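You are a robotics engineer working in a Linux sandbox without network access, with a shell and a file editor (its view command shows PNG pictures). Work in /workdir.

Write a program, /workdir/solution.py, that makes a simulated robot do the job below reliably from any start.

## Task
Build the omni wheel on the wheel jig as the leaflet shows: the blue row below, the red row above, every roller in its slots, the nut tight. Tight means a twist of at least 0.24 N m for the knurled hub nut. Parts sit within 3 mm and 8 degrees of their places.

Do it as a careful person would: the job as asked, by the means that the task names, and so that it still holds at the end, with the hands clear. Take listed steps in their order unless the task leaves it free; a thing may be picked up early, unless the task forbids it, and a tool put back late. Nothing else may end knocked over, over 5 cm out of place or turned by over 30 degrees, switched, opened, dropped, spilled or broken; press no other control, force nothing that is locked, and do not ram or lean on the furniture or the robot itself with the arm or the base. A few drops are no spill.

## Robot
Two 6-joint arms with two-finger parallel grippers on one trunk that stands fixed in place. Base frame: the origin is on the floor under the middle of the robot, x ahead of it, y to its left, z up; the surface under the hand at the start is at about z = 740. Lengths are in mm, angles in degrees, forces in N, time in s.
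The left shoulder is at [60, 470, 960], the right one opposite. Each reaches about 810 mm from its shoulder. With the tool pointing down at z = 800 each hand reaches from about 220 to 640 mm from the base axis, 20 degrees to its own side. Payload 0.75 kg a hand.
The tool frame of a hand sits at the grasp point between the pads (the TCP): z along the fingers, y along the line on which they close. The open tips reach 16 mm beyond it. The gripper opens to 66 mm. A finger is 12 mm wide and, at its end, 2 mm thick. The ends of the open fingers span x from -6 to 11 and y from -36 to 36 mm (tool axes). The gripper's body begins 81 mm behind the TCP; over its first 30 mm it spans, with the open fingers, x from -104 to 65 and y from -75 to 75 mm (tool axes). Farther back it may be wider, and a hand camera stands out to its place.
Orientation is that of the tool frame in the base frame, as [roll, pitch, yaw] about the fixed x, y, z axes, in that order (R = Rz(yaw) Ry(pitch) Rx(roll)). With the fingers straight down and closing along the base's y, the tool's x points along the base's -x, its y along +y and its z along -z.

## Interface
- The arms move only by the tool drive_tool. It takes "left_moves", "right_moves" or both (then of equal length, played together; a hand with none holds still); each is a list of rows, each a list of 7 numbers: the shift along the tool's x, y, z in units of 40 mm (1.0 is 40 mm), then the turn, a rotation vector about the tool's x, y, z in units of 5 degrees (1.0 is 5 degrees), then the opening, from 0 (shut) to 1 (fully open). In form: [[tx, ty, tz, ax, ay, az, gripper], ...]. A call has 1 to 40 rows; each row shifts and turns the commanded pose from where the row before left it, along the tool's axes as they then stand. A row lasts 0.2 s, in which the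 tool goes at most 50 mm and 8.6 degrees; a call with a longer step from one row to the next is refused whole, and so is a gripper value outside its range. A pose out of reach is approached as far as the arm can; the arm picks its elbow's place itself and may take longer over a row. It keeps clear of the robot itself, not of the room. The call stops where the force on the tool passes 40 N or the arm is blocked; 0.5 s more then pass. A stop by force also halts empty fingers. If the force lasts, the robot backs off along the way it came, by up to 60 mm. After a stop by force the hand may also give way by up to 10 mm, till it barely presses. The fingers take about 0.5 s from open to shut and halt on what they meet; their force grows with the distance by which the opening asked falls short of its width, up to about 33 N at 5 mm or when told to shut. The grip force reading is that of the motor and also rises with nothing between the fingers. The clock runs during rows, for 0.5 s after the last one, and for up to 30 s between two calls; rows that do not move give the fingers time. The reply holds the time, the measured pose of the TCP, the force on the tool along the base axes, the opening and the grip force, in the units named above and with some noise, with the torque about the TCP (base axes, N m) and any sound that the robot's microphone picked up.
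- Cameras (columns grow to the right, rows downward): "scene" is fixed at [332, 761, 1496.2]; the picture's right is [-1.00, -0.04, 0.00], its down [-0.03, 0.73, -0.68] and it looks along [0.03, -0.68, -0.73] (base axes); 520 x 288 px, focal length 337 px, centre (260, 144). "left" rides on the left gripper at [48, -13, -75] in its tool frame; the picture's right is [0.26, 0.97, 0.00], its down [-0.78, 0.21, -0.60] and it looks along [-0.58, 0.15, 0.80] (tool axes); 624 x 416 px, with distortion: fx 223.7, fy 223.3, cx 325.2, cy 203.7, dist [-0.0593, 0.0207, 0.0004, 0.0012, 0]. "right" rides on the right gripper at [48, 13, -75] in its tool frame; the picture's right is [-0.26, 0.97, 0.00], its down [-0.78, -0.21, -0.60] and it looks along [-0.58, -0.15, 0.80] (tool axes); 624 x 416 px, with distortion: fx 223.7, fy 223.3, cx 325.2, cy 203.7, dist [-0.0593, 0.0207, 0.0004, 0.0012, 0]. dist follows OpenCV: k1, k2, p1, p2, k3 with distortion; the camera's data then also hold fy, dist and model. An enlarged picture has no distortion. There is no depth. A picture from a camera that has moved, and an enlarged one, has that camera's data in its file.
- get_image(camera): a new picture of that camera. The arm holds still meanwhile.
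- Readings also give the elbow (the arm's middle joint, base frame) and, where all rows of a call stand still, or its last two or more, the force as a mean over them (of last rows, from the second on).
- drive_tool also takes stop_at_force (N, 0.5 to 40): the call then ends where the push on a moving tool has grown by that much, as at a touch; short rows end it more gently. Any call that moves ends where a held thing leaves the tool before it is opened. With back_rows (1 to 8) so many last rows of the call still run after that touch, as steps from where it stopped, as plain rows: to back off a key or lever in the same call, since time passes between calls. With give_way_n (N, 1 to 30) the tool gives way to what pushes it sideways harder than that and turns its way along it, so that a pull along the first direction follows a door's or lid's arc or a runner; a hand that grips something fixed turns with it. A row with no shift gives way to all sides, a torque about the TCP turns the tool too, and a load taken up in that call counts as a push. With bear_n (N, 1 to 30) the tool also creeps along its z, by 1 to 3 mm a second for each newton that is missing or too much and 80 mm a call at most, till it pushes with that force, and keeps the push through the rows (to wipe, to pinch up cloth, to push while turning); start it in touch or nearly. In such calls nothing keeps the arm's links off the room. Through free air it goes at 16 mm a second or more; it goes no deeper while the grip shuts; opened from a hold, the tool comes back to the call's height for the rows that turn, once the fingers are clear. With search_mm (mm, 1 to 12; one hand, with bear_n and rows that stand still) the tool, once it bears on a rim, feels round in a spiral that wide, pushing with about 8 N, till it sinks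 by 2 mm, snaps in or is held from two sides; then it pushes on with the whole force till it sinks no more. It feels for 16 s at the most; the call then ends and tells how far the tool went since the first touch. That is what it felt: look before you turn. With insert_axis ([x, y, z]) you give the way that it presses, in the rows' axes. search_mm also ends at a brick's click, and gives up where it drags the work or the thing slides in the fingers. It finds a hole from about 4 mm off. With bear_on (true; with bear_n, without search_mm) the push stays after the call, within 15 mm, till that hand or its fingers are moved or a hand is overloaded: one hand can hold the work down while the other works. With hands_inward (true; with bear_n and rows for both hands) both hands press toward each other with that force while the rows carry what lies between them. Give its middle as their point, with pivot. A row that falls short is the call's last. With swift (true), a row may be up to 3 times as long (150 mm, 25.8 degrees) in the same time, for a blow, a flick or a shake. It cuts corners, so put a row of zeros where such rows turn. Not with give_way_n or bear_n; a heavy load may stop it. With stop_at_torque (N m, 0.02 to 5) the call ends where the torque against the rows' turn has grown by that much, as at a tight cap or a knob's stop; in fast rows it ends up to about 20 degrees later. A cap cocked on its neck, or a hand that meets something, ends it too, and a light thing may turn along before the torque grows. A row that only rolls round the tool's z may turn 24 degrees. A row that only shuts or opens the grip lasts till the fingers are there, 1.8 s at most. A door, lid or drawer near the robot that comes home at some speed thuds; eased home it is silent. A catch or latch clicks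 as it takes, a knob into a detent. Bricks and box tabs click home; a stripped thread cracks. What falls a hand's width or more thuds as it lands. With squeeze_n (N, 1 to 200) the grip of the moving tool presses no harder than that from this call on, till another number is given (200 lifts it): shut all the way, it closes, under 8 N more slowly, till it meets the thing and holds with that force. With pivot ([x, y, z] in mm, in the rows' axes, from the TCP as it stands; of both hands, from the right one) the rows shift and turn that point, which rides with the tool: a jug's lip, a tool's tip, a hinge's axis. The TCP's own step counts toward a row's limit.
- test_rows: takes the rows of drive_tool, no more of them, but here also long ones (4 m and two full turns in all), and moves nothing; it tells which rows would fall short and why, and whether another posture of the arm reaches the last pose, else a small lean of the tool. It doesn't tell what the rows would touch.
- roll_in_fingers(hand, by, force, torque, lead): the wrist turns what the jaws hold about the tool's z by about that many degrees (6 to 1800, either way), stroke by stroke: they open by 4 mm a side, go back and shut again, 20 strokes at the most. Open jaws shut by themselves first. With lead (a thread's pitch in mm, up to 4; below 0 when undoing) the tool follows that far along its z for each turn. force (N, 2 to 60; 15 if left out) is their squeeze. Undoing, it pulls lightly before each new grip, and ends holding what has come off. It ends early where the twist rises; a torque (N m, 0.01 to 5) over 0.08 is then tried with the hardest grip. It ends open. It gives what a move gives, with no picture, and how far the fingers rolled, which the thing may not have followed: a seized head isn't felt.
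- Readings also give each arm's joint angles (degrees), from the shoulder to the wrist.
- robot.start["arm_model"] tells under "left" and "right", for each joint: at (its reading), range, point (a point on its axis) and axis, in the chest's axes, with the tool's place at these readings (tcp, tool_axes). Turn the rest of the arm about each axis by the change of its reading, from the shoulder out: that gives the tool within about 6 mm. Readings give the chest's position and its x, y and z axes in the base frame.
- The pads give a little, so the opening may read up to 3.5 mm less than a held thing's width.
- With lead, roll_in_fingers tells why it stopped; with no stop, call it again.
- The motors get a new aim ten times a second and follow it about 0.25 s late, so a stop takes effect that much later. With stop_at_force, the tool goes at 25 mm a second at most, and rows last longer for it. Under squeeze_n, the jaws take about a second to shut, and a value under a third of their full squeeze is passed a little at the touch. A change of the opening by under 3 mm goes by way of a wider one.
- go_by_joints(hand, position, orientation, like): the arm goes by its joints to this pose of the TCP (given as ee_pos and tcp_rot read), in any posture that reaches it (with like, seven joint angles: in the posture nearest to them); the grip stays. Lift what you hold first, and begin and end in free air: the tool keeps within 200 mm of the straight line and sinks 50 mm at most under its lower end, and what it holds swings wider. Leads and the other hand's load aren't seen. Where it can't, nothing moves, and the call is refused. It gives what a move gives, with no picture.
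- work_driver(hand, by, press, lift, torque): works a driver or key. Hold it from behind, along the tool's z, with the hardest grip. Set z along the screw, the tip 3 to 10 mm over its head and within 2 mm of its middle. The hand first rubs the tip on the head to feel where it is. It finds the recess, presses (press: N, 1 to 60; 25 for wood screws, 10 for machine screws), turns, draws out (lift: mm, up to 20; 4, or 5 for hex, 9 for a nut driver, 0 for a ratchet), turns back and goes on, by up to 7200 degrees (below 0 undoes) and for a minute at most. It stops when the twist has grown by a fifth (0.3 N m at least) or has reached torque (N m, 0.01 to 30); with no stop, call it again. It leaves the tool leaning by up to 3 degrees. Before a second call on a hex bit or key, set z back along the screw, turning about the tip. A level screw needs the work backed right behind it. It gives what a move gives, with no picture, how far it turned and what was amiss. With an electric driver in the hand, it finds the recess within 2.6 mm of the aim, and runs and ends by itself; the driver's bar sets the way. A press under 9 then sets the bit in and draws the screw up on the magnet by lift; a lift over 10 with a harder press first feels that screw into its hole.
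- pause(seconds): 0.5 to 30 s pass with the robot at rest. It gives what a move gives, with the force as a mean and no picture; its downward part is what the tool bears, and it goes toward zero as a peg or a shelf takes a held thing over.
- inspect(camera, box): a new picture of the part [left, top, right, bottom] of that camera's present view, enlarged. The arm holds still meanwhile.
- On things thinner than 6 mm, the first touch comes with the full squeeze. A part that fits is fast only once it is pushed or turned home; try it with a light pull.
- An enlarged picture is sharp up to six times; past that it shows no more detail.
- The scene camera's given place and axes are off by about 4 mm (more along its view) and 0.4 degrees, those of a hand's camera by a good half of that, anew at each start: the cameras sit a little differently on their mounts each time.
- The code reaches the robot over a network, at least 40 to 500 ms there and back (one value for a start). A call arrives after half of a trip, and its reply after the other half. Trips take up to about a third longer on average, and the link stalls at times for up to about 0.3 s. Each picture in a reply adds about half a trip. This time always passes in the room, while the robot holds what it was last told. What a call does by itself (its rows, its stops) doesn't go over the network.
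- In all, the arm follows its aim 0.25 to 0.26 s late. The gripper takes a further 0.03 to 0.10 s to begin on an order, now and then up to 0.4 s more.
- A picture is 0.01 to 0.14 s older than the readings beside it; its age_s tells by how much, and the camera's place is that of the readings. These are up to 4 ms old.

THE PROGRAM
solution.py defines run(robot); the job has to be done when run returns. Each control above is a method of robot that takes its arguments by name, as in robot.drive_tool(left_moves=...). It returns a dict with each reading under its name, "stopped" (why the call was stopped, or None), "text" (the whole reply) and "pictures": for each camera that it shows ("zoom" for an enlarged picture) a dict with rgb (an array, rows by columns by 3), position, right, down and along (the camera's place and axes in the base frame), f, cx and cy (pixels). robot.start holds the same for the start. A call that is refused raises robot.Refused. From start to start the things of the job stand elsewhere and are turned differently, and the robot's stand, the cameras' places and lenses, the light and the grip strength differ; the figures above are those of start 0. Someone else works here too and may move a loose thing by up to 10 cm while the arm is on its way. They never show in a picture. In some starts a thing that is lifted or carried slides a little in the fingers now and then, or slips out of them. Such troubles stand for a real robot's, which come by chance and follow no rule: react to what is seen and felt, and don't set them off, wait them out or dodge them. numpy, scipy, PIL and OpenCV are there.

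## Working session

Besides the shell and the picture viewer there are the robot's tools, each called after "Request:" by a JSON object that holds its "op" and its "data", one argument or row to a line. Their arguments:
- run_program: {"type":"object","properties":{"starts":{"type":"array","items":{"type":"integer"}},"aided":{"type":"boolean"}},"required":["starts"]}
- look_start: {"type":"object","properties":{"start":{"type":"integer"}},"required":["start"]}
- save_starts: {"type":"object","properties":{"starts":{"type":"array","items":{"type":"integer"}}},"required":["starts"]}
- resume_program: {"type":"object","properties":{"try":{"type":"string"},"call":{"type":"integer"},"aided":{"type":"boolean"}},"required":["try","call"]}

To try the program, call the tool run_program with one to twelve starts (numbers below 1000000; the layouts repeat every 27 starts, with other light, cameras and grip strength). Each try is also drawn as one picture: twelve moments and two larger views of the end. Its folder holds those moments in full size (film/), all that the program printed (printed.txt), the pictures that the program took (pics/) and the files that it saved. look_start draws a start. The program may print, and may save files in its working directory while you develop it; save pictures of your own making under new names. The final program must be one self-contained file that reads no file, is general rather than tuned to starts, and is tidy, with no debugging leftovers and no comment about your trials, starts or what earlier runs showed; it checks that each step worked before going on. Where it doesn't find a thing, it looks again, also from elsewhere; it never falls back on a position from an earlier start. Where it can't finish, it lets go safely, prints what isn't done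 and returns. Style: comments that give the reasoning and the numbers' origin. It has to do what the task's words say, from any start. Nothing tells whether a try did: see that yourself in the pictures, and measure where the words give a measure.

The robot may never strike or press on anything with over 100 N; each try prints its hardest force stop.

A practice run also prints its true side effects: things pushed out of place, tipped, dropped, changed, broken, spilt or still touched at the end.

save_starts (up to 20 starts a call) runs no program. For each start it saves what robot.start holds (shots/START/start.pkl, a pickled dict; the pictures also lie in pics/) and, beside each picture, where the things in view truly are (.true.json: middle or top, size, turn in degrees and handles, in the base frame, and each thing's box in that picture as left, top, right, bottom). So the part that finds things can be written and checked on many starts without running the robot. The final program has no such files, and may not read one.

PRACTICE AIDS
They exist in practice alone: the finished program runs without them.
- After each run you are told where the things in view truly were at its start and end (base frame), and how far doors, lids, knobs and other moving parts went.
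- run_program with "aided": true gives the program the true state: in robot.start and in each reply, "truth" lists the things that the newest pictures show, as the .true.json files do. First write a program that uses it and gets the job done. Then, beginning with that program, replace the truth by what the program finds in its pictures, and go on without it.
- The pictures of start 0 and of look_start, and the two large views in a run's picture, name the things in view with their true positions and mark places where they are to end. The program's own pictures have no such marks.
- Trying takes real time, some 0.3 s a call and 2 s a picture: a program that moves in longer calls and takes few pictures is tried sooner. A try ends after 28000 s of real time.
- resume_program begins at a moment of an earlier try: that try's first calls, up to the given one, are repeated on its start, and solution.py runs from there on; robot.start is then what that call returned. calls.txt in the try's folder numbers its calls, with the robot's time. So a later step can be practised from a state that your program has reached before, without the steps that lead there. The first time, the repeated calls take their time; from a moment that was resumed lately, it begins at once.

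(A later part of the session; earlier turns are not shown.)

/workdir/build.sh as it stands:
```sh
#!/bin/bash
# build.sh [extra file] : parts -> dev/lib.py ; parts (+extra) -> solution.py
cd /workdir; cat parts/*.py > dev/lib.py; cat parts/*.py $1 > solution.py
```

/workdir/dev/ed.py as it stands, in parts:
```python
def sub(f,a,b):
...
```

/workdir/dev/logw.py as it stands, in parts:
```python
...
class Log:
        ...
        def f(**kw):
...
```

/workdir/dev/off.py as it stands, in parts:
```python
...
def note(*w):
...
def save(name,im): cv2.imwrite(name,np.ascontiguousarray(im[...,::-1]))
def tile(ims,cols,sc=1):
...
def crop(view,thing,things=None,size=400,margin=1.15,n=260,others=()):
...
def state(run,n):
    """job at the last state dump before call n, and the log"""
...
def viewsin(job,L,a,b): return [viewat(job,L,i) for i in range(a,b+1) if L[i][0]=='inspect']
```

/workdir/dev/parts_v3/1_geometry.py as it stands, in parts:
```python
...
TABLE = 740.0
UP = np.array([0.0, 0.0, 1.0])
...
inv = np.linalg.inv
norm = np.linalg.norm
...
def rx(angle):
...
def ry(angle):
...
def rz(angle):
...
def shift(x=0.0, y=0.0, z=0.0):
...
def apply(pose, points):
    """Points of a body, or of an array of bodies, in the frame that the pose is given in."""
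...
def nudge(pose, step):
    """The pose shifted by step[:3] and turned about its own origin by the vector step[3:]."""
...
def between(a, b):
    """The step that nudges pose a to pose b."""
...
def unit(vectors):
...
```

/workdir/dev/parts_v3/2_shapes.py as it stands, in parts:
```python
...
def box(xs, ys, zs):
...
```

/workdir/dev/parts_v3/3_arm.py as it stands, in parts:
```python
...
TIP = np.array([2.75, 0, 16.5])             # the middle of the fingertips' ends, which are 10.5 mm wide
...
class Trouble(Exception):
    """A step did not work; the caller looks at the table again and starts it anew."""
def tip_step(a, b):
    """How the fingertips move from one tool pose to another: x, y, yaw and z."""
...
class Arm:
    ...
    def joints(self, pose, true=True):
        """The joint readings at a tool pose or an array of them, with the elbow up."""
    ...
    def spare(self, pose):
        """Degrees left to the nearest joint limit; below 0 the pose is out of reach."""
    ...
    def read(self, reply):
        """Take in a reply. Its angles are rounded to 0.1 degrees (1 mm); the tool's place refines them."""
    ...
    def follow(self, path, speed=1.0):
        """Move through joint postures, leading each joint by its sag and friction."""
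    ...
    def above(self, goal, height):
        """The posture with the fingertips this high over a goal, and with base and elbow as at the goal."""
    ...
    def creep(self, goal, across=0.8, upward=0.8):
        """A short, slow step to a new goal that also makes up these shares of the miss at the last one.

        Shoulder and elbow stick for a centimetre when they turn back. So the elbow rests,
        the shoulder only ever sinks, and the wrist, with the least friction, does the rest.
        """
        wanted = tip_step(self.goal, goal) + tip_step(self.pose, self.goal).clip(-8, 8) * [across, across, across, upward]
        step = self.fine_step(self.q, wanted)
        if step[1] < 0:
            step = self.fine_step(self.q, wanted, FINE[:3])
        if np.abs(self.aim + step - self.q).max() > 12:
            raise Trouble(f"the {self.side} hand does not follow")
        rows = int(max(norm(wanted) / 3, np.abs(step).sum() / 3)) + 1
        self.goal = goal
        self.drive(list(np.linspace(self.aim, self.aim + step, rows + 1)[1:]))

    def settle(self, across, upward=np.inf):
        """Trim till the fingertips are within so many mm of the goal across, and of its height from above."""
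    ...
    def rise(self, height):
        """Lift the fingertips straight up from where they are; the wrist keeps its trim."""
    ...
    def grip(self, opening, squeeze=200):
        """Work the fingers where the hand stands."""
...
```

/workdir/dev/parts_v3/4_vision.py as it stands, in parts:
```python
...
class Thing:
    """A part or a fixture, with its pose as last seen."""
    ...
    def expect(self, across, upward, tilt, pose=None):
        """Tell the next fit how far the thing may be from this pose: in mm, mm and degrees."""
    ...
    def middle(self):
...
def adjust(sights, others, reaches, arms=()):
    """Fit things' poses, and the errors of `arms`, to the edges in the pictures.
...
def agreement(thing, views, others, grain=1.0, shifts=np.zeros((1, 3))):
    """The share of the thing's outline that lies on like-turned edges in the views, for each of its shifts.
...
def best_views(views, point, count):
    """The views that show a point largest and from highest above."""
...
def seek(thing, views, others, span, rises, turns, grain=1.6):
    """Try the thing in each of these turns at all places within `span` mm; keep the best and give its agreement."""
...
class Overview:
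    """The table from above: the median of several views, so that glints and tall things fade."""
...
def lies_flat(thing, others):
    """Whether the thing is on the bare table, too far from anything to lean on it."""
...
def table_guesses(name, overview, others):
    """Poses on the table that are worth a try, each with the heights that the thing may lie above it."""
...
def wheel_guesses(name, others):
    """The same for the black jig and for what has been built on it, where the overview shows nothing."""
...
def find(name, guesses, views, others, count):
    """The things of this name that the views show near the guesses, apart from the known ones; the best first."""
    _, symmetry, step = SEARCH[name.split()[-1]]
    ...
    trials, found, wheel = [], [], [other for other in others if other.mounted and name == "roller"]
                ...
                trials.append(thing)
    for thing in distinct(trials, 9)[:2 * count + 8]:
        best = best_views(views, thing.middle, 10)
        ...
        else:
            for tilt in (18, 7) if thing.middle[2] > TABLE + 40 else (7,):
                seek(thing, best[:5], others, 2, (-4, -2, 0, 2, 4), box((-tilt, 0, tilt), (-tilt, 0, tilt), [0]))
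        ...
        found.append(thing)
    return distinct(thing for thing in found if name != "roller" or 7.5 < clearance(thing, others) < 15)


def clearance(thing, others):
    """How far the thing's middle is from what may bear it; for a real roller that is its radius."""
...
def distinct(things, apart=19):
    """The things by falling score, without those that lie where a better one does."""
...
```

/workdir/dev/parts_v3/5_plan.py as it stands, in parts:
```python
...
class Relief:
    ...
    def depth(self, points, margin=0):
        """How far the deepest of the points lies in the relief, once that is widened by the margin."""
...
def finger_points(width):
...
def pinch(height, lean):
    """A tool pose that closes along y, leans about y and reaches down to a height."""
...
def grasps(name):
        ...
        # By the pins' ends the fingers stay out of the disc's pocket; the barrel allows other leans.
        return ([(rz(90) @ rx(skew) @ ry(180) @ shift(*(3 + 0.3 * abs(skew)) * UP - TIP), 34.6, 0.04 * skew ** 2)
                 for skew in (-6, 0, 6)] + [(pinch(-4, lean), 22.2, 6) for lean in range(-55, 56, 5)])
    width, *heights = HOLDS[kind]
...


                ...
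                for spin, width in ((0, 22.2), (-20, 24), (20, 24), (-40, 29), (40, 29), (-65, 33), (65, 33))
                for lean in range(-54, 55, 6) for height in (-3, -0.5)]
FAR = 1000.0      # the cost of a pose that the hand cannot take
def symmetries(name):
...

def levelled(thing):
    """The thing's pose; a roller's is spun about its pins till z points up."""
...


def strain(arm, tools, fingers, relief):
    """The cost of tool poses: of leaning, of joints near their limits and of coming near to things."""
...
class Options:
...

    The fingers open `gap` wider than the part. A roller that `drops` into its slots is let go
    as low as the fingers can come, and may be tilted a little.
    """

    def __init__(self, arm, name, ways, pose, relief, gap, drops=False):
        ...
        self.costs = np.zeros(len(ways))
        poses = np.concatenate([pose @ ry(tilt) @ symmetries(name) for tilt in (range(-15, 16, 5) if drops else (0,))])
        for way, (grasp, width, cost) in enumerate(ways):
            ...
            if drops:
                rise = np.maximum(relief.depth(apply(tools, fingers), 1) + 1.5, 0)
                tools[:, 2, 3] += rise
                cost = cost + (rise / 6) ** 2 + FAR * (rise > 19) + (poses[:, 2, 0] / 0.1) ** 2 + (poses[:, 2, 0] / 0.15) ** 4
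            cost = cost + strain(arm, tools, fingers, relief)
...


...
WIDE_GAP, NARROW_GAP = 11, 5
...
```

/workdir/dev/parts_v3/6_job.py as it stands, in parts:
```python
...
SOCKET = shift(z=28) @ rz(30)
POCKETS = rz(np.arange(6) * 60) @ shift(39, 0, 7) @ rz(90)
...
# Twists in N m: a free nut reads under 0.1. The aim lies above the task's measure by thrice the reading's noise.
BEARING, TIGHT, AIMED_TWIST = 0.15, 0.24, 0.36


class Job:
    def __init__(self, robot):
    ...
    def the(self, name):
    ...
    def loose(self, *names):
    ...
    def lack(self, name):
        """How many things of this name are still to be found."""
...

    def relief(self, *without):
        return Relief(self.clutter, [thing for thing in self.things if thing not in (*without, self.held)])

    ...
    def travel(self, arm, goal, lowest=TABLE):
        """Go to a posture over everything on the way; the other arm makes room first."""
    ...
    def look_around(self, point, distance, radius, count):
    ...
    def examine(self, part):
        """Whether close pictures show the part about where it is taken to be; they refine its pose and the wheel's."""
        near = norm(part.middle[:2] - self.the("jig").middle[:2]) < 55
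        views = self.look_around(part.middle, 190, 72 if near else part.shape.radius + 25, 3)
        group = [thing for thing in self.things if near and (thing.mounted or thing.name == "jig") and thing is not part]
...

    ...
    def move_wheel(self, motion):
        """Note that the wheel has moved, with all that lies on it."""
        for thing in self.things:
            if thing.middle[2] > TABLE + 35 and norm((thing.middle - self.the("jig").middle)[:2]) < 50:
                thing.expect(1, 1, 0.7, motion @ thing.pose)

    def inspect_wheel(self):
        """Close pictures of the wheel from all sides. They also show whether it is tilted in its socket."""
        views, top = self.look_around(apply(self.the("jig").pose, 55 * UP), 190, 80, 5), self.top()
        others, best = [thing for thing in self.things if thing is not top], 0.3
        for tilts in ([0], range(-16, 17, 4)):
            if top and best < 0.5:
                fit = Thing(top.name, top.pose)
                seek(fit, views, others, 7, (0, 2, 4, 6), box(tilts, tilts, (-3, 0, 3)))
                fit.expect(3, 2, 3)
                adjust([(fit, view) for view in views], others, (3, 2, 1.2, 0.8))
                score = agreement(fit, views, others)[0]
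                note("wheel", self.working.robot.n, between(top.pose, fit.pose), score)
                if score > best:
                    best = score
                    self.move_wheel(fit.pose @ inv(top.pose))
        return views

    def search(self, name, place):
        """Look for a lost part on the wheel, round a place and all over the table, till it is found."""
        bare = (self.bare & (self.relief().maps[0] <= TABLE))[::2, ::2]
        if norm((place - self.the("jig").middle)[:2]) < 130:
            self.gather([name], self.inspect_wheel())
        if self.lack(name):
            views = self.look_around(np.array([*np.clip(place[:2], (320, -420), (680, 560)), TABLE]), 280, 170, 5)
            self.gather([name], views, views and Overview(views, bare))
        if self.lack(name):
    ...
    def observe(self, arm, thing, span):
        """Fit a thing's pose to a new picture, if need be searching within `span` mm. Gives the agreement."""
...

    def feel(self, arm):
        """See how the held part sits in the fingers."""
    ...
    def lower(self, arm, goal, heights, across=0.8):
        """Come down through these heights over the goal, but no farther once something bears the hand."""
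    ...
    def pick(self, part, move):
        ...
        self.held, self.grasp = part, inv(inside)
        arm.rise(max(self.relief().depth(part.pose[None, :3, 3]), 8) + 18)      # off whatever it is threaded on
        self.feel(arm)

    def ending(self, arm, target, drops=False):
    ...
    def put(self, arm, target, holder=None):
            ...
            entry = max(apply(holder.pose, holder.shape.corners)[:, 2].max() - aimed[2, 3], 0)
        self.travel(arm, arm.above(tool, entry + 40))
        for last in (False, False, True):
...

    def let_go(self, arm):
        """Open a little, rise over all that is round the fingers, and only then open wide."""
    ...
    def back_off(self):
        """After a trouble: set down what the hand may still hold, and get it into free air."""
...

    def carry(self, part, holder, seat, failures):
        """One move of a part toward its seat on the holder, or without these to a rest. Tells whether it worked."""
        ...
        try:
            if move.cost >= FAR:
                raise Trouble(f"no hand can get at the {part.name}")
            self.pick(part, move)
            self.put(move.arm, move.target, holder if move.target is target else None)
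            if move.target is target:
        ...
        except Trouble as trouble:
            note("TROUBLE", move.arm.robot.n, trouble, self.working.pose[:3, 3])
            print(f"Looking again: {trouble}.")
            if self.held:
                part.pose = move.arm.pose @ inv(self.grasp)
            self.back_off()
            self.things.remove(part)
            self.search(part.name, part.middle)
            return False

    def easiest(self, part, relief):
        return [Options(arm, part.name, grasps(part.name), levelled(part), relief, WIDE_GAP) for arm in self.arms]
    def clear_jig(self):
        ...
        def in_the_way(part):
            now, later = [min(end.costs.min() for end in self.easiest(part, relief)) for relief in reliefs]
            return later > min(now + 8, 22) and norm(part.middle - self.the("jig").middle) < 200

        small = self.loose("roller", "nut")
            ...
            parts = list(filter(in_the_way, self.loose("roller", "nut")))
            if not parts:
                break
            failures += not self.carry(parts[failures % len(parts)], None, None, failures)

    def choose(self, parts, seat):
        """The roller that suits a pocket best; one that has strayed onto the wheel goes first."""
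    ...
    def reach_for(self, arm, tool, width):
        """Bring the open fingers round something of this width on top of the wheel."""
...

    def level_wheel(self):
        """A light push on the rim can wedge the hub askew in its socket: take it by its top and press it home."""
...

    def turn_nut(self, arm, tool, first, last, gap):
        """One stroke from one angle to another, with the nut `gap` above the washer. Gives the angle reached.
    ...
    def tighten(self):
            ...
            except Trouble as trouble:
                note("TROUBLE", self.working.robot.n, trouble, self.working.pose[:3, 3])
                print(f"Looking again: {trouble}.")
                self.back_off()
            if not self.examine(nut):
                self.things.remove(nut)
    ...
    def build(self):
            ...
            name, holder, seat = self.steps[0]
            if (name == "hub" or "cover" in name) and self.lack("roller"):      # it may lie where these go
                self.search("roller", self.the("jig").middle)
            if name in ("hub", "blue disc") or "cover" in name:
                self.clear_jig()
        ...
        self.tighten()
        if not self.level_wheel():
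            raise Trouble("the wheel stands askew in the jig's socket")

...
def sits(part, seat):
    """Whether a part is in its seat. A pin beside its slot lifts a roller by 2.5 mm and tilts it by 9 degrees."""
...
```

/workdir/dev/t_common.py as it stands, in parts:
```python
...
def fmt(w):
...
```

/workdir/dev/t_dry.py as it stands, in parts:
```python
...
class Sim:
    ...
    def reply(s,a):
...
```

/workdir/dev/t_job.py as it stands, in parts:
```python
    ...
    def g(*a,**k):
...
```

```bash
cd /workdir; export OMP_NUM_THREADS=1; grep -h -B1 wiggled runs/02[34]_start*/notes.txt | cut -c1-100; python3 dev/stats.py $(ls runs | grep -E '^024') 2>&1 | tail -30; cat dev/t_dry.py; cat dev/ed.py
```

```text
down [0.8 -0.9 0.4 7.0] [-0.4 -0.2] 4.99
wiggled [0.5 -1.1 -1.1 6.5] [-0.3 -0.2] 4.25
--
down [1.6 -2.1 0.4 5.6] [-0.5 -0.0] 5.47
wiggled [0.6 -1.6 -0.6 2.5] [-0.2 -0.1] 4.30
--
down [1.0 -0.6 0.1 6.4] [-0.7 -0.5] 4.20
wiggled [1.5 0.5 -0.6 0.2] [-0.3 -0.2] 1.21
--
down [1.4 2.2 -0.1 5.6] [0.6 -0.3] 4.33
wiggled [0.7 0.9 -0.7 0.2] [0.0 0.5] 1.93
--
down [1.0 -1.6 0.0 4.6] [-0.6 0.3] 4.49
wiggled [0.6 -0.8 -1.0 3.2] [0.3 -0.0] 3.68
--
down [1.1 -0.6 0.3 4.0] [-0.7 0.1] 4.08
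wiggled [0.8 -0.2 -1.1 -0.3] [0.1 -0.2] 2.14
--
down [0.1 -0.5 -0.0 2.9] [-0.3 -0.5] 4.39
wiggled [0.8 -2.1 -0.3 -0.7] [0.0 -0.7] 1.79
hub 10 xy [0.22 0.6 ] z [0.5 0.8 1. ] tilt [0.53 0.87] exam [0.55 0.56 0.62] saw [0.01 0.48 0.57] hand [0.32 0.46 0.55]
blue disc 10 xy [0.29 0.71] z [0.  0.2 0.3] tilt [0.21 0.39] exam [0.59 0.61 0.65] saw [0.31 0.42 0.54] hand [0.46 0.49 0.57]
roller 115 xy [0.54 1.4 ] z [0.1 0.6 1.3] tilt [1.95 5.33] exam [-0.77  0.07  0.51] saw [-0.8   0.48  0.58] hand [-0.04  0.43  0.64]
blue cover 10 xy [0.39 0.5 ] z [0.  0.3 0.5] tilt [0.16 0.44] exam [0.61 0.65 0.68] saw [0.65 0.66 0.69] hand [0.54 0.55 0.61]
red disc 10 xy [0.38 0.5 ] z [-0.2  0.1  0.2] tilt [0.26 0.63] exam [0.61 0.62 0.67] saw [-0.08  0.38  0.55] hand [0.51 0.53 0.58]
red cover 8 xy [0.32 0.45] z [0.1 0.3 0.4] tilt [0.35 0.62] exam [0.69 0.69 0.71] saw [0.57 0.61 0.69] hand [0.53 0.53 0.62]
washer 8 xy [0.43 0.81] z [-0.3 -0.1  0.1] tilt [1.22 2.14] exam [0.82 0.83 0.84] saw [0.7  0.71 0.74] hand [0.49 0.54 0.66]
nut 16 xy [0.5  1.33] z [-1.4 -0.4  0.9] tilt [2.68 3.52] exam [0.61 0.66 0.73] saw [0.61 0.64 0.7 ] hand [0.5  0.51 0.59]
# offline dry run: recorded survey pictures, ideal arm, no vision afterwards
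import sys;sys.path.insert(0,'/workdir/dev')
from off import *
class Sim:
    class Refused(Exception): pass
    def __init__(s): s.n=0;s.t=0;s.w={'left':66,'right':66};s.turned=0
    def reply(s,a):
        s.n+=1;s.t+=1;q=a.joints(a.cmd,False);q=q-a.lag(q,1);T=a.frames(q,False)[-1]
        if near_trunk(a,a.joints(a.cmd,False)) : print('NEAR TRUNK')
        return {a.side+'_joint angles':np.insert(q*a.signs,2,0),a.side+'_ee_pos':T[:3,3],a.side+'_gripper_width':s.w[a.side],a.side+'_grip_force':0,a.side+'_ft_torque':[0,0,max(0,s.turned-2100)*.0045],'stopped':None,'text':''}
    def pause(s,seconds): return s.reply(job.working)
    def go_by_joints(s,hand,position,orientation,like):
        a=A[hand];a.cmd=shift(*position);a.cmd[:3,:3]=Rotation.from_euler('xyz',orientation,degrees=True).as_matrix();return s.reply(a)
    def drive_tool(s,**k):
        a=A['left' if 'left_moves' in k else 'right']
        for r in k[a.side+'_moves']:
            st=np.array(r[:6])*ROW;s.t+=.2
            if norm(st[:3])>50 or norm(st[3:])>8.6: print('LONG ROW',st);traceback.print_stack(limit=5)
            a.cmd=a.cmd@nudge(np.eye(4),st);s.w[a.side]=r[6]*66 or s.hold-1
            if r[6]==0 and not job.steps: s.turned+=norm(st[3:])
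            q=a.joints(a.cmd,False)
            if q[1]>69.5 or q[4]<12 or q[2]<20 or abs(q[5])>175: print('LIMIT',q.round())
        return s.reply(a)
for st in sys.argv[1:]:
    arms,views,L=replay(f'/workdir/runs/{st}',range(110));R=Sim();job=Job(R);job.arms=arms;A={a.side:a for a in arms};t0=time.time()
    for a in arms: a.robot=R;a.begin=lambda a=a:a.start_at(PARKED)
    job.scan=lambda s:views[:48];job.look_around=lambda p,*a:best_views(views[:48],p,5)
    def look(point,d,r,c):
        arm=min(arms,key=lambda arm: norm(arm.shoulder - point));V=viewpoints(arm,point,d,c,job.relief())
        if len(V)<c: print('few views',point,len(V))
        for t in V: job.travel(arm,arm.joints(t),TABLE+90)
    def examine(p):
        look(p.middle,190,0,3)
        if p not in job.things: print('doubtful',p.name,p.middle,p.score);p.score=.5
        return True
    job.examine=examine;job.observe=lambda *a:1;job.feel=lambda a:None
    pick=job.pick
    def pk(part,move): R.hold=move.width;pick(part,move)
    job.pick=pk
    out=[]
    def nt(*w):
        if w and w[0]=='== plan': out.append('%s%s%.0f%s'%(w[2][0],w[4][0].upper(),w[5],'' if w[7] else '*'))
        elif w and w[0] in('TROUBLE','== stroke','socket'): note(*w)
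        elif w and w[0]=='found': out.append('%s%.0f'%(w[1][0],w[3]*100))
        if w and w[0]=='TROUBLE': print(' '.join(out));pickle.dump(dict(things=[(t.name,t.pose,t.mounted) for t in job.things],clutter=job.clutter,bare=job.bare,err=[a.errors for a in arms],k=len(STEPS)-len(job.steps)),open('/tmp/stuck.pkl','wb'));sys.exit()
    lib.note=nt
    job.build();job.withdraw();print(st,' '.join(out),'calls',R.n,'sim',round(R.t),'cpu %.0f'%(time.time()-t0),'mem',resource.getrusage(0).ru_maxrss//1000,job.twist)
def sub(f,a,b):
    s=open(f).read();assert s.count(a)==1,(f,a,s.count(a));open(f,'w').write(s.replace(a,b))
P='parts/5_plan.py';J='parts/6_job.py';A='parts/3_arm.py';V='parts/4_vision.py'
```

```bash
cd /workdir; for f in runs/02[34]_start*/notes.txt; do grep -E "== plan|^down|wiggled|sits" $f | grep -A3 -E "plan.*(cover|disc)" | grep -vE "roller|washer|^--" | awk -v f=$f '/plan/{p=$4" "$5" "$9" "$(NF)} /^down/{if ($5+0>2) print f,p,$0} /wiggled/{print "     ",$0}' | cut -c6-120; done
```

```text
024_start10/notes.txt blue cover left 9.3] down [0.8 -0.9 0.4 7.0] [-0.4 -0.2] 4.99
 wiggled [0.5 -1.1 -1.1 6.5] [-0.3 -0.2] 4.25
024_start11/notes.txt blue cover left 17.6] down [1.6 -2.1 0.4 5.6] [-0.5 -0.0] 5.47
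 wiggled [0.6 -1.6 -0.6 2.5] [-0.2 -0.1] 4.30
024_start15/notes.txt red cover left 9.2] down [1.0 -0.6 0.1 6.4] [-0.7 -0.5] 4.20
 wiggled [1.5 0.5 -0.6 0.2] [-0.3 -0.2] 1.21
024_start4/notes.txt red cover left 36.5] down [2.0 -2.1 0.3 7.4] [-1.2 -0.7] 4.34
024_start6/notes.txt red cover left 27.3] down [1.0 -1.6 0.0 4.6] [-0.6 0.3] 4.49
 wiggled [0.6 -0.8 -1.0 3.2] [0.3 -0.0] 3.68
024_start6/notes.txt red cover left 27.3] down [1.1 -0.6 0.3 4.0] [-0.7 0.1] 4.08
 wiggled [0.8 -0.2 -1.1 -0.3] [0.1 -0.2] 2.14
```

```bash
cd /workdir; export OMP_NUM_THREADS=1; cat > /tmp/e1.py <<'E'
exec(open('/workdir/dev/ed.py').read())
# --- arm
sub(A,'''        if np.abs(self.aim + step - self.q).max() > 12:''','''        if np.abs(self.aim - self.q).max() > 9 or np.abs(step).max() > 30:''')
# --- vision: steep leans near fixtures too
sub(V,'''            for tilt in (18, 7) if thing.middle[2] > TABLE + 40 else (7,):''','''            for tilt in (18, 7) if name == "roller" or thing.middle[2] > TABLE + 40 else (7,):''')
# --- plan
sub(P,'''        return ([(rz(90) @ rx(skew) @ ry(180) @ shift(*(3 + 0.3 * abs(skew)) * UP - TIP), 34.6, 0.04 * skew ** 2)
                 for skew in (-6, 0, 6)] + [(pinch(-4, lean), 22.2, 6) for lean in range(-55, 56, 5)])''',
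'''        return ([(rz(90) @ rx(skew) @ ry(180) @ shift(*[aside, 0, 2.5 + 0.3 * abs(skew)] - TIP), 34.6, cost)
                 for skew, aside, cost in ((0, 0, 0), (0, -2, 0.4), (0, 2, 0.4), (-6, 0, 1.5), (6, 0, 1.5))]
                + [(pinch(-3.5, lean), 22.2, 6) for lean in range(-55, 56, 5)])''')
sub(P,'''for height in (-3, -0.5)]''','''for height in (-3, -0.5, 2.5)]''')
sub(P,'''def levelled(thing):''','''def nearest(name, target, pose):
    """Of all the poses in which a part fills a target, the one nearest to its pose."""
    return min(target @ symmetries(name), key=lambda other: norm(between(other, pose)))


def levelled(thing):''')
sub(P,'''    as low as the fingers can come, and may be tilted a little.
''','''    as low as the fingers can come: from over 12 mm its barrel could land on the pocket's edge.
    It may be tilted a little, about the barrel's lower side, which enters the pocket first.
''')
sub(P,'''        poses = np.concatenate([pose @ ry(tilt) @ symmetries(name) for tilt in (range(-15, 16, 5) if drops else (0,))])''',
'''        poses = np.concatenate([pose @ shift(z=-7) @ ry(tilt) @ shift(z=7) @ symmetries(name)
                                for tilt in (range(-15, 16, 5) if drops else (0,))])''')
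sub(P,'''relief.depth(apply(tools, fingers), 1) + 1.5, 0)''','''relief.depth(apply(tools, fingers), 1) + 0.7, 0)''')
sub(P,'''cost = cost + (rise / 6) ** 2 + FAR * (rise > 19)''','''cost = cost + (rise / 7) ** 3 + FAR * (rise > 19)''')
# --- job
sub(J,'''BEARING, TIGHT, AIMED_TWIST = 0.15, 0.24, 0.36
''','''BEARING, TIGHT, AIMED_TWIST = 0.15, 0.24, 0.36
RIM = 57.0          # the wheel's radius over its rollers, and 6 mm to spare
PATIENCE = 5400     # seconds: more than twice what the job takes
''')
sub(J,'''    def relief(self, *without):''','''    def off_axis(self, points):
        return norm((points - self.the("jig").middle)[..., :2], axis=-1)

    def under_rim(self, part):
        """How far a part reaches into the circle of the wheel."""
        return RIM - self.off_axis(apply(part.pose, part.shape.corners)).min()

    def relief(self, *without):''')
sub(J,'''        near = norm(part.middle[:2] - self.the("jig").middle[:2]) < 55
''','''        near = self.off_axis(part.middle) < RIM
''')
sub(J,'''            if thing.middle[2] > TABLE + 35 and norm((thing.middle - self.the("jig").middle)[:2]) < 50:''',
'''            if thing.mounted or thing.middle[2] > TABLE + 35 and self.off_axis(thing.middle) < RIM:''')
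s=open(J).read()
a=s.index('    def inspect_wheel');b=s.index('    def search')
s=s[:a]+'''    def inspect_wheel(self):
        """Close pictures of the wheel from all sides. They also show whether it is tilted or turned in its socket."""
        views, top = self.look_around(apply(self.the("jig").pose, 55 * UP), 190, 80, 5), self.top()
        if not top:
            return views
        foot = nearest("hub", self.the("jig").pose @ SOCKET, self.the("hub").pose)
        on_hub, fits = inv(self.the("hub").pose) @ top.pose, []
        tipped = [nudge(foot, np.r_[0, 0, 0.25 * norm(tilt), tilt]) @ on_hub for tilt in box(*[range(-24, 25, 6)] * 2, [0])]
        for poses, spins in (([top.pose], (-3, 0, 3)), (tipped, range(-30, 30, 5))):
            fit = max((Thing(top.name, pose) for pose in poses),
                      key=lambda fit: seek(fit, views, (), 4, (-2, 0, 2, 4), box([0], [0], spins), 2))
            fit.expect(3, 2, 3)
            for reaches in ((3, 2), (2, 1.2, 0.8), ()):
                self.move_wheel(fit.pose @ inv(top.pose))
                adjust([(fit, view) for view in views], [thing for thing in self.things if thing is not top], reaches)
            fits.append((agreement(top, views, self.things)[0], top.pose))
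            note("wheel", self.working.robot.n, between(foot @ on_hub, fit.pose), fits[-1][0])
            if fits[-1][0] > 0.38:
                break
        score, pose = max(fits, key=lambda fit: fit[0])
        self.move_wheel((pose if score > 0.25 else foot @ on_hub) @ inv(top.pose))
        return views

'''+s[b:]
a=s.index('    def level_wheel');b=s.index('    def turn_nut')
s=s[:a]+'''    def stands(self):
        """Whether the wheel is upright and down in its socket."""
        top, foot = self.top(), self.the("jig").pose @ SOCKET
        return not top or top.pose[2, 2] > np.cos(np.radians(2.5)) and self.the("hub").pose[2, 3] < foot[2, 3] + 3

    def level_wheel(self):
        """A light push on the rim can wedge the hub askew in its socket: lift it by its top and set it in anew."""
        for _ in range(3):
            if self.stands():
                return
            hub, wheel = self.the("hub"), [thing for thing in self.things if thing.mounted]
            askew, seat = hub.pose, nearest("hub", self.the("jig").pose @ SOCKET, hub.pose)
            self.move_wheel(seat @ inv(askew))
            nuts = [thing for thing in wheel if thing.name == "nut"]
            width, height = (33.4, nuts[0].pose[2, 3] - seat[2, 3] + 4) if nuts else (16, 65)
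            ways = np.concatenate([symmetries("nut") @ pinch(height, lean) for lean in range(-54, 55, 6)])
            fingers = finger_points(width + WIDE_GAP)
            costs = {arm: strain(arm, seat @ ways, fingers, self.relief(hub, *nuts))
                     + strain(arm, askew @ ways, fingers, self.relief(*wheel)) for arm in self.arms}
            arm = min(costs, key=lambda arm: costs[arm].min())
            self.grasp = ways[costs[arm].argmin()]
            note("== level", self.working.robot.n, between(seat, askew), costs[arm].min())
            try:
                if costs[arm].min() >= FAR:
                    raise Trouble("no hand can get at the hub")
                self.reach_for(arm, askew @ self.grasp, width)
                arm.creep(askew @ self.grasp)
                arm.settle(1, 1.2)
                arm.grip(0)
                way = between(askew, shift(z=8) @ seat)
                arm.follow([arm.joints(nudge(askew, share * way) @ self.grasp) for share in np.linspace(0.2, 1, 5)], 0.3)
                arm.follow([arm.above(seat @ self.grasp, rise) for rise in (35, 22)], 0.3)
                self.insert(arm, "hub", seat, 6)
                self.let_go(arm)
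            except Trouble as trouble:
                self.recover(trouble)
            self.inspect_wheel()

    def mount(self, name, holder, seat):
        failures = 0
        for _ in range(12):
            for part in self.things:
                if part.name == name and (norm((holder.pose @ seat - part.pose)[:3, 3]) < 10 if part.mounted
                                          else sits(part, holder.pose @ seat)):
                    part.mounted = True
                    part.expect(1, 1, 0.7)
                    return
            self.level_wheel()
            if not self.loose(name):
                self.search(name, holder.middle)
                if not self.loose(name):
                    raise Trouble(f"no {name} is to be seen")
                continue
            parts = self.loose(name)
            part = self.choose(parts, holder.pose @ seat) if name == "roller" else parts[0]
            failures += not self.carry(part, holder, seat, failures)
        raise Trouble(f"the {name} does not go into its seat")

    def check_row(self, disc):
        """Before a cover hides them: see that the disc still has all its rollers, and replace what it has lost."""
        views = self.inspect_wheel()
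        for part in [thing for thing in self.things if thing.name == "roller" and thing.mounted]:
            if apply(inv(disc.pose), part.middle)[2] > 0:
                note("row", part.middle, agreement(part, views, self.things)[0])
                if agreement(part, views, self.things)[0] < 0.2 and not self.examine(part):
                    self.things.remove(part)
        if self.lack("roller"):
            self.search("roller", disc.middle)
        for pocket in POCKETS:
            self.mount("roller", disc, pocket)

'''+s[b:]
open(J,'w').write(s)
sub(J,'''        if norm((place - self.the("jig").middle)[:2]) < 130:
''','''        if self.off_axis(place) < 130:
''')
sub(J,'''    def feel(self, arm):''','''    def hidden(self, arm, tool):
        """Whether at this pose of the hand something, such as the hub, stands between its camera and the held part."""
        corners = apply(tool @ inv(self.grasp), self.held.shape.corners[::3])
        return self.relief().depth(np.linspace(corners, (tool @ arm.mount)[:3, 3], 20)[1:]).max() > 0

    def feel(self, arm):''')
sub(J,'''        arm.rise(max(self.relief().depth(part.pose[None, :3, 3]), 8) + 18)      # off whatever it is threaded on
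        self.feel(arm)
''','''        if self.top() and " " in self.top().name and part.middle[2] < TABLE + 35 and self.under_rim(part) > 0:
            outward = unit((part.middle - self.the("jig").middle)[:2]) * self.under_rim(part)      # or it would tip the wheel
            arm.follow([arm.joints(shift(*outward * share, 1) @ arm.pose) for share in (0.5, 1)], 0.3)
            arm.settle(1.5)
        arm.rise(max(self.relief().depth((arm.pose @ inv(self.grasp))[None, :3, 3]), 8) + 18)      # off a post or the hub
        if not self.hidden(arm, arm.pose):
            self.feel(arm)
''')
s=open(J).read()
a=s.index('        self.travel(arm, arm.above(tool, entry + 40))');b=s.index('    def let_go')
s=s[:a]+'''        high = next((rise for rise in range(18, 68, 10) if not self.hidden(arm, shift(z=entry + rise - 3) @ tool)), 68)
        self.travel(arm, arm.above(tool, entry + high + 22))
        for last in (False, False, True):
            arm.follow([arm.above(tool, entry + high + rise) for rise in (10, 0)], 0.3)
            self.feel(arm)
            turned = norm(between(tool, aimed @ self.grasp)[3:5]) > 2.5
            tool = aimed @ self.grasp
            if turned and arm.spare(tool) < -1:
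                raise Trouble(f"the {part.name} has turned in the fingers")
            if turned or high > 18:
                arm.follow([arm.above(tool, entry + rise) for rise in range(max(high - 10, 38 * turned), 17, -10)], 0.3)
            if drops:       # The hub has play in its socket, so the disc may have turned.
                before = holder.pose
                if self.observe(arm, holder, 0) < 0.15:
                    raise Trouble(f"the {holder.name} is not where it was")
                aimed = holder.pose @ inv(before) @ aimed
            if self.insert(arm, part.name, aimed, entry) or not holder:
                break
            if last:
                raise Trouble(f"the {part.name} does not go down")
            arm.rise(entry + high + 22 - tip_step(tool, arm.pose)[3])
        part.pose = nearest(part.name, target, aimed)
        self.let_go(arm)

    def insert(self, arm, name, aimed, entry):
        """Lower the held part to a pose, `entry` mm below where it meets its holder. Tells whether it may be let go."""
        tool = aimed @ self.grasp
        self.lower(arm, tool, entry + np.array([11, 7, 4] if entry else [12, 8, 5]))
        arm.settle(0.8)
        if entry > 20:      # The stud leaves room for one more trim before the hexagon begins.
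            self.lower(arm, tool, entry - np.array([3, 9]))
            arm.settle(0.8)
            entry -= 13
        self.lower(arm, tool, np.linspace(entry + 4, 0, int(entry / 7) + 3)[1:], 0.4 if entry else 0.8)
        arm.settle(*(3, 1.5) if entry else (0.8, 1.2))
        note("down", tip_step(tool, arm.pose), between(tool, arm.pose)[3:5], arm.push)
        # Rollers have play along their pins, so a cover's arm may land on one. A turn to and fro frees it.
        # So near its seat it is let go in any case: a pull would jam it on the hexagon and lift the wheel.
        keyed = entry and name not in ("washer", "nut")
        for _ in range(3):
            if keyed and 2 < tip_step(tool, arm.pose)[3] < 10:
                for spin in (5, 0, -5, 0):
                    arm.creep(aimed @ rz(spin) @ self.grasp, 0.2, 0)
                note("wiggled", tip_step(tool, arm.pose), between(tool, arm.pose)[3:5], arm.push)
        miss = tip_step(tool, arm.pose)
        return -4.5 < miss[3] < (3.2 if name == "hub" else 10 if keyed else 6) and (entry or norm(miss[:2]) < 1.8)

'''+s[b:]
open(J,'w').write(s)
sub(J,'''    def carry(self, part, holder, seat, failures):''','''    def recover(self, trouble):
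        note("TROUBLE", self.working.robot.n, trouble, self.working.pose[:3, 3])
        print(f"Looking again: {trouble}.")
        self.back_off()
        if self.working.reply["time"] > PATIENCE:
            raise Trouble("the job has taken too long")

    def carry(self, part, holder, seat, failures):''')
sub(J,'''        try:
            if move.cost >= FAR:
                raise Trouble(f"no hand can get at the {part.name}")
            self.pick(part, move)''','''        if move.cost >= FAR and self.examine(part):
            if holder and failures > 1:
                raise Trouble(f"no hand can get at the {part.name}")
            return False
        try:
            if move.cost >= FAR:
                raise Trouble(f"the {part.name} is not where it was")
            self.pick(part, move)''')
sub(J,'''            note("TROUBLE", move.arm.robot.n, trouble, self.working.pose[:3, 3])
            print(f"Looking again: {trouble}.")
            if self.held:
                part.pose = move.arm.pose @ inv(self.grasp)
            self.back_off()
            self.things.remove(part)
''','''            if self.held:
                part.pose = move.arm.pose @ inv(self.grasp)
            place = part.middle
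            self.recover(trouble)
            self.things.remove(part)
            if self.off_axis(place) < 130 <= self.off_axis(part.middle):       # it has been set down elsewhere
                self.inspect_wheel()
''')
sub(J,'''            return later > min(now + 8, 22) and norm(part.middle - self.the("jig").middle) < 200
''','''            return self.under_rim(part) > -3 or later > min(now + 8, 22) and self.off_axis(part.middle) < 200
''')
sub(J,'''            if not parts:
                break
            failures +=''','''            if failures > len(parts) or not parts:
                break
            failures +=''')
sub(J,'''                note("TROUBLE", self.working.robot.n, trouble, self.working.pose[:3, 3])
                print(f"Looking again: {trouble}.")
                self.back_off()
            if not self.examine(nut):''','''                self.recover(trouble)
                self.inspect_wheel()
            if not self.examine(nut):''')
sub(J,'''            if (name == "hub" or "cover" in name) and self.lack("roller"):      # it may lie where these go
                self.search("roller", self.the("jig").middle)
''','''            if name == "hub" and self.lack("roller"):      # it may lie on the jig
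                self.search("roller", self.the("jig").middle)
            if "cover" in name:
                self.check_row(self.top())
''')
sub(J,'''        if not self.level_wheel():
            raise''','''        self.inspect_wheel()
        self.level_wheel()
        if not self.stands():
            raise''')
E
python3 /tmp/e1.py && ./build.sh "dev/t_common.py dev/t_job.py" && cat > dev/t_iw.py <<'E'
import sys;sys.path.insert(0,'/workdir/dev')
from off import *
for run,n in (('024_start10',891),('024_start4',926),('024_start6',1265),('024_start14',939),('024_start11',711)):
    job,L=state(run,n);V=viewsin(job,L,n-25,n)[-5:];job.look_around=lambda *a:V;t=time.time();job.inspect_wheel();print(run,job.stands(),time.time()-t)
    print([round(agreement(p,V,job.things)[0],2) for p in job.things if p.name=='roller' and p.mounted and apply(inv(job.top().pose),p.middle)[2]>0])
    if n==891: save('/tmp/m1.png',tile([crop(v,job.top(),[t for t in job.things if t.mounted],380,1.3,200,job.things) for v in V[:4]],4))
E
rm -f /tmp/m1.png; python3 dev/t_iw.py
```

```text
wheel 823 [0.6 4.1 4.8 -1.8 -0.7 -4.4] 0.15
wheel 823 [0.4 3.1 3.5 -16.2 4.9 -16.5] 0.57
024_start10 False 3.707359552383423
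[np.float64(0.35), np.float64(0.42)]
wheel 866 [-0.4 -0.4 0.4 0.4 -0.7 -1.9] 0.42
024_start4 True 0.17660284042358398
[np.float64(0.53), np.float64(0.45), np.float64(0.48), np.float64(0.47), np.float64(0.46)]
wheel 1131 [0.2 1.0 0.5 0.0 -1.0 2.2] 0.54
024_start6 True 0.12689590454101562
[np.float64(0.53), np.float64(0.47), np.float64(0.47), np.float64(0.48), np.float64(0.44)]
wheel 842 [-0.1 0.1 0.6 0.1 -0.6 -0.6] 0.53
024_start14 True 0.18043231964111328
[np.float64(0.53), np.float64(0.49), np.float64(0.53), np.float64(0.48), np.float64(0.52)]
wheel 690 [0.1 0.2 0.8 -0.0 0.1 0.5] 0.59
024_start11 True 0.1336369514465332
[np.float64(0.49), np.float64(0.41), np.float64(0.42), np.float64(0.39), np.float64(0.44), np.float64(0.51)]
```

View /tmp/m1.png

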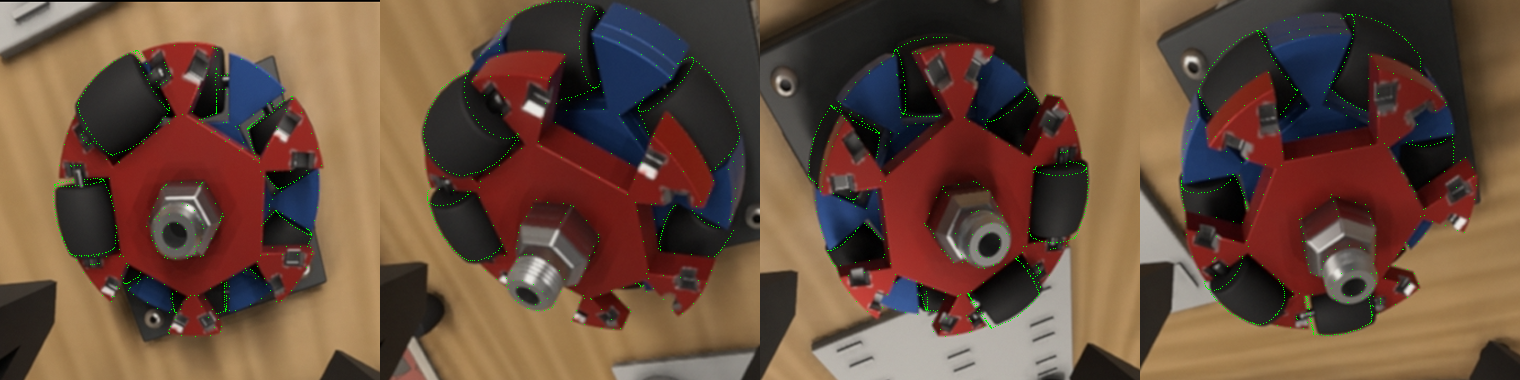

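```bash
cd /workdir; export OMP_NUM_THREADS=1; sed -i 's/job.examine=examine;/job.examine=examine;job.inspect_wheel=lambda:[];/' dev/t_dry.py; (for r in 024_start6 024_start10 024_start11 024_start4; do timeout 250 python3 dev/t_dry.py $r; done > /tmp/d1.txt 2>&1 &  for r in 024_start12 023_start17 023_start0 023_start2; do timeout 250 python3 dev/t_dry.py $r; done > /tmp/d2.txt 2>&1; wait); cat /tmp/d1.txt /tmp/d2.txt | grep -v socket | cut -c1-330
```

```text
doubtful roller [ 632.92 -306.75  751.57] 0.289093472767309
doubtful roller [480.98 460.7  752.18] 0.23259116629859702
== stroke 769 right 14.77 90 36.00
024_start6 j62 t69 b39 b50 r48 r45 b42 n85 w79 h53 r54 r54 r53 r51 r46 r44 r43 r42 r38 r36 r50 r50 rL7* hR2 bL3 rL4 rR3 rR5 rL9 rR8 rL14 bL2 rL3 rR8 rR8 rR11* rL4 rR5 rR4 rR16 rL2 wL4 nR3 calls 1014 sim 2705 cpu 83 mem 399 0.38331808319445243
doubtful roller [549.98 164.27 761.44] 0.3359047137184158
== stroke 817 left 5.24 240 0.26
024_start10 j65 t82 b32 r47 b45 b44 r37 w73 n69 h52 r61 r53 r52 r51 r48 r48 r45 r43 r38 r38 r36 r50 rL27* rL18* rL9* rL18* hL0 bL0 rL3 rL2 rL3 rL3 rL4 rL4 bL0 rL0 rL4 rR10* rL4 rL17 rR13* rL3 rR9* rL2 rR9 rL0 wL1 nL0 calls 983 sim 2442 cpu 96 mem 406 0.3671387441502741
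doubtful roller [471.2   63.29 761.2 ] 0.3107289613262578
doubtful roller [ 545.18 -308.19  751.44] 0.24198402596741547
NEAR TRUNK
NEAR TRUNK
== stroke 797 left 11.74 105 30.00
024_start11 j72 t82 b39 b52 r51 b50 r43 n81 w71 h53 r60 r57 r54 r52 r51 r51 r51 r50 r45 r45 r50 r50 rL22* rL19* hL1 bL1 rL6 rL7 rL11 rL9 rL8 rR5 bL1 rL1 rR9 rR9* rL3 rR9 rR5 rR21 rR15* rL8 rL1 wL3 nR5 calls 1017 sim 2662 cpu 85 mem 396 0.36527730835823374
doubtful roller [ 575.3  -401.76  750.76] 0.219491047388287
doubtful roller [ 689.82 -338.42  752.37] 0.15943268517354123
doubtful roller [ 697.45 -395.39  752.07] 0.15678618098716637
== stroke 745 right 11.30 105 30.00
024_start4 j73 t68 b43 b56 b55 r51 r51 w78 n68 h50 r61 r57 r57 r55 r54 r52 r47 r43 r43 r50 r50 r50 rR18* rR7* hL5 bR4 rR5 rR7 rL5 rR3 rR3 rR12 bL5 rL10 rR5 rL5 rR5 rR5 rR15 rR21 rL4 wR2 nR1 calls 963 sim 2519 cpu 84 mem 393 0.3677698270266081
== stroke 802 left 11.82 105 33.00
024_start12 j76 t78 b39 b53 r50 b44 r40 w71 n67 h48 r62 r56 r56 r53 r51 r50 r46 r46 r43 r43 r43 r40 rL24* hL1 bL1 rL6 rL6 rL12 rL9 rR9* rL3 rR5 bL1 rL1 rR9 rR9* rL3 rR10 rR5 rR16* rL6 rR14* rL8 rL1 wL3 nL2 calls 1019 sim 2615 cpu 89 mem 392 0.3722281866596271
doubtful roller [ 650.72 -263.    749.71] 0.22375844744985512
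== stroke 806 left 12.03 105 33.00
023_start17 j69 t78 b28 b55 b51 r50 r49 w80 n74 h50 r69 r68 r65 r64 r61 r61 r59 r57 r57 r53 r45 r50 rL41* rL9* hL1 bL1 rL4 rL3 rL7 rL9 rL8 rL13 bL1 rL1 rL21 rR10* rL3 rR22 rR8 rR12* rL6 rR20* rL8 rL1 wL3 nL3 calls 1029 sim 2689 cpu 99 mem 389 0.3769414048968888
== stroke 817 left 11.55 105 30.00
023_start0 j71 t85 b41 b50 r48 b45 r43 w80 n76 h50 r69 r69 r59 r58 r56 r56 r52 r50 r48 r43 r42 r41 rR17* hL1 bL1 rL6 rL7 rL12 rR11* rL5 rR21 rR5 bL1 rL1 rR10* rL4 rR9 rR5 rR15* rL8 rR16* rL9 rR15 rL1 wL2 nL1 calls 1040 sim 2718 cpu 84 mem 396 0.3812492131805976
== stroke 828 left 5.25 240 0.26
023_start2 j69 t80 b37 r47 b43 r41 b41 n81 w74 h45 r65 r58 r52 r52 r52 r52 r51 r48 r47 r45 r43 r37 rL10* rL20* rL6* hL0 bL0 rL3 rL4 rL4 rL4 rL5 rL7 bL0 rL0 rR9* rL2 rR8 rR24 rR10* rL4 rR9* rL2 rR11* rL3 rL0 wL1 nL0 calls 994 sim 2525 cpu 99 mem 395 0.3690767047767813
```

```bash
cd /workdir; export OMP_NUM_THREADS=1; cat > dev/t_lean.py <<'E'
import sys;sys.path.insert(0,'/workdir/dev')
from off import *
job,L=state('024_start6',405);V=viewsin(job,L,1,108);print(len(V));O=Overview(V)
G=[g for g in table_guesses('roller',O,job.things) if norm(g[0][:2,3]-[485,-66])<25];print([(g[0][:3,3],g[1]) for g in G])
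F=find('roller',G,V,job.things,1)
for t in F: print(t.middle,t.pose[:3,0],t.score)
W=viewsin(job,L,132,143)
for t in F[:1]:
    job.look_around=lambda *a:W;job.examine(t);print(t.pose[:3,0])
    seek(t,W,job.things,3,(-2,0,2,4),box(range(-30,31,10),range(-30,31,10),(-10,0,10)));job.examine(t);print(t.pose[:3,0],clearance(t,job.things),agreement(t,best_views(V,t.middle,10),job.things))
    save('/tmp/m1.png',tile([crop(v,t,None,300,1.6,200,job.things) for v in W],3))
E
rm -f /tmp/m1.png; python3 dev/t_lean.py
```

```text
48
[(array([484., -66., 751.]), [0])]
[484.47 -64.54 751.05] [-0.08 -0.9   0.42] 0.19070313679396142
examined 405 roller [483.7 -64.8 751.4] 0.16 3
[ 0.03 -0.91  0.4 ]
examined 405 roller [483.6 -65.4 752.3] 0.19 3
[ 0.11 -0.88  0.45] 10.833591799326086 [0.23]
```

View /tmp/m1.png

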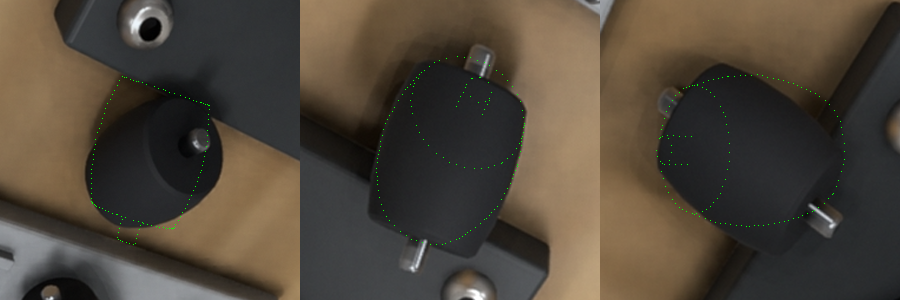

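```bash
cd /workdir; export OMP_NUM_THREADS=1; cat > /tmp/e2.py <<'E'
exec(open('/workdir/dev/ed.py').read())
s=open(V).read()
a=s.index('    for thing in distinct(trials, 9)[:2 * count + 8]:');b=s.index('    return distinct(thing for thing in found')
s=s[:a]+'''    for trial in distinct(trials, 9)[:2 * count + 8]:
        best, flat = best_views(views, trial.middle, 10), lies_flat(trial, others)
        for lean in (-25, 0, 25) if name == "roller" and not flat else (0,):       # either end may rest on an edge
            thing = Thing(name, trial.pose @ ry(lean))
            if flat:
                thing.expect(20, 2, 1)
            else:
                if lean:
                    seek(thing, best[:5], others, 4, (-3, 0, 3, 6), box([0], [0], (-15, 0, 15)))
                for tilt in (18, 7) if thing.middle[2] > TABLE + 40 and name != "roller" else (7,):
                    seek(thing, best[:5], others, 2, (-4, -2, 0, 2, 4), box((-tilt, 0, tilt), (-tilt, 0, tilt), [0]))
                thing.expect(20, 4, 8)
            adjust([(thing, view) for view in best], others, (3, 2, 1.5))
            thing.score = agreement(thing, best, others)[0]
            found.append(thing)
'''+s[b:]
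open(V,'w').write(s)
E
python3 /tmp/e2.py && ./build.sh "dev/t_common.py dev/t_job.py"; rm -f /tmp/m1.png; python3 dev/t_lean.py; cat > dev/t_wf.py <<'E'
import sys;sys.path.insert(0,'/workdir/dev')
from off import *
for run,n in (('024_start4',926),('024_start6',1265),('024_start6',975),('024_start6',1488),('024_start14',939),('024_start11',1492),('024_start11',400)):
    job,L=state(run,n);V=viewsin(job,L,n-25,n)[-5:];t=time.time()
    F=find('roller',list(wheel_guesses('roller',job.things)),V,job.things,1);print(run,n,'%.0f s'%(time.time()-t),[(fmt(f.middle),fmt(f.pose[2,0]),fmt(f.score)) for f in F[:3]])
E
python3 dev/t_wf.py
```

```text
48
[(array([484., -66., 751.]), [0])]
[483.74 -65.51 754.83] [ 0.09 -0.82 -0.56] 0.5423326818494943
examined 405 roller [483.8 -65.8 755.2] 0.51 3
[ 0.07 -0.82 -0.57]
examined 405 roller [483.8 -65.8 755.2] 0.50 3
[ 0.07 -0.82 -0.57] 11.239615347798178 [0.49]
024_start4 926 34 s [('[534.4 -85.0 818.9]', '0.37', '0.57'), ('[547.7 -94.2 758.1]', '-0.42', '0.27'), ('[524.4 -10.8 761.9]', '-0.42', '0.26')]
024_start6 1265 28 s [('[507.3 37.5 792.3]', '-0.38', '0.47'), ('[519.8 37.5 762.4]', '-0.51', '0.20'), ('[547.6 -19.7 759.8]', '0.51', '0.10')]
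024_start6 975 32 s [('[545.2 -27.6 795.7]', '0.25', '0.49'), ('[473.4 33.1 761.4]', '-0.07', '0.10'), ('[544.1 -10.7 758.7]', '0.46', '0.07')]
024_start6 1488 34 s [('[547.4 -3.0 817.9]', '0.38', '0.50'), ('[543.8 -43.8 762.7]', '0.58', '0.28'), ('[559.5 31.2 759.8]', '-0.42', '0.15')]
024_start14 939 35 s [('[529.0 228.2 817.3]', '0.33', '0.45'), ('[544.6 212.9 759.8]', '0.42', '0.32'), ('[536.9 152.4 758.6]', '-0.12', '0.31')]
024_start11 1492 36 s [('[473.1 47.1 817.1]', '0.34', '0.56'), ('[544.3 89.9 763.5]', '-0.36', '0.32'), ('[547.9 63.3 758.4]', '0.49', '0.13')]
024_start11 400 33 s [('[479.0 65.9 783.6]', '-0.35', '0.23'), ('[511.4 84.8 784.0]', '0.20', '0.17'), ('[546.3 59.4 761.6]', '-0.15', '0.13')]
```

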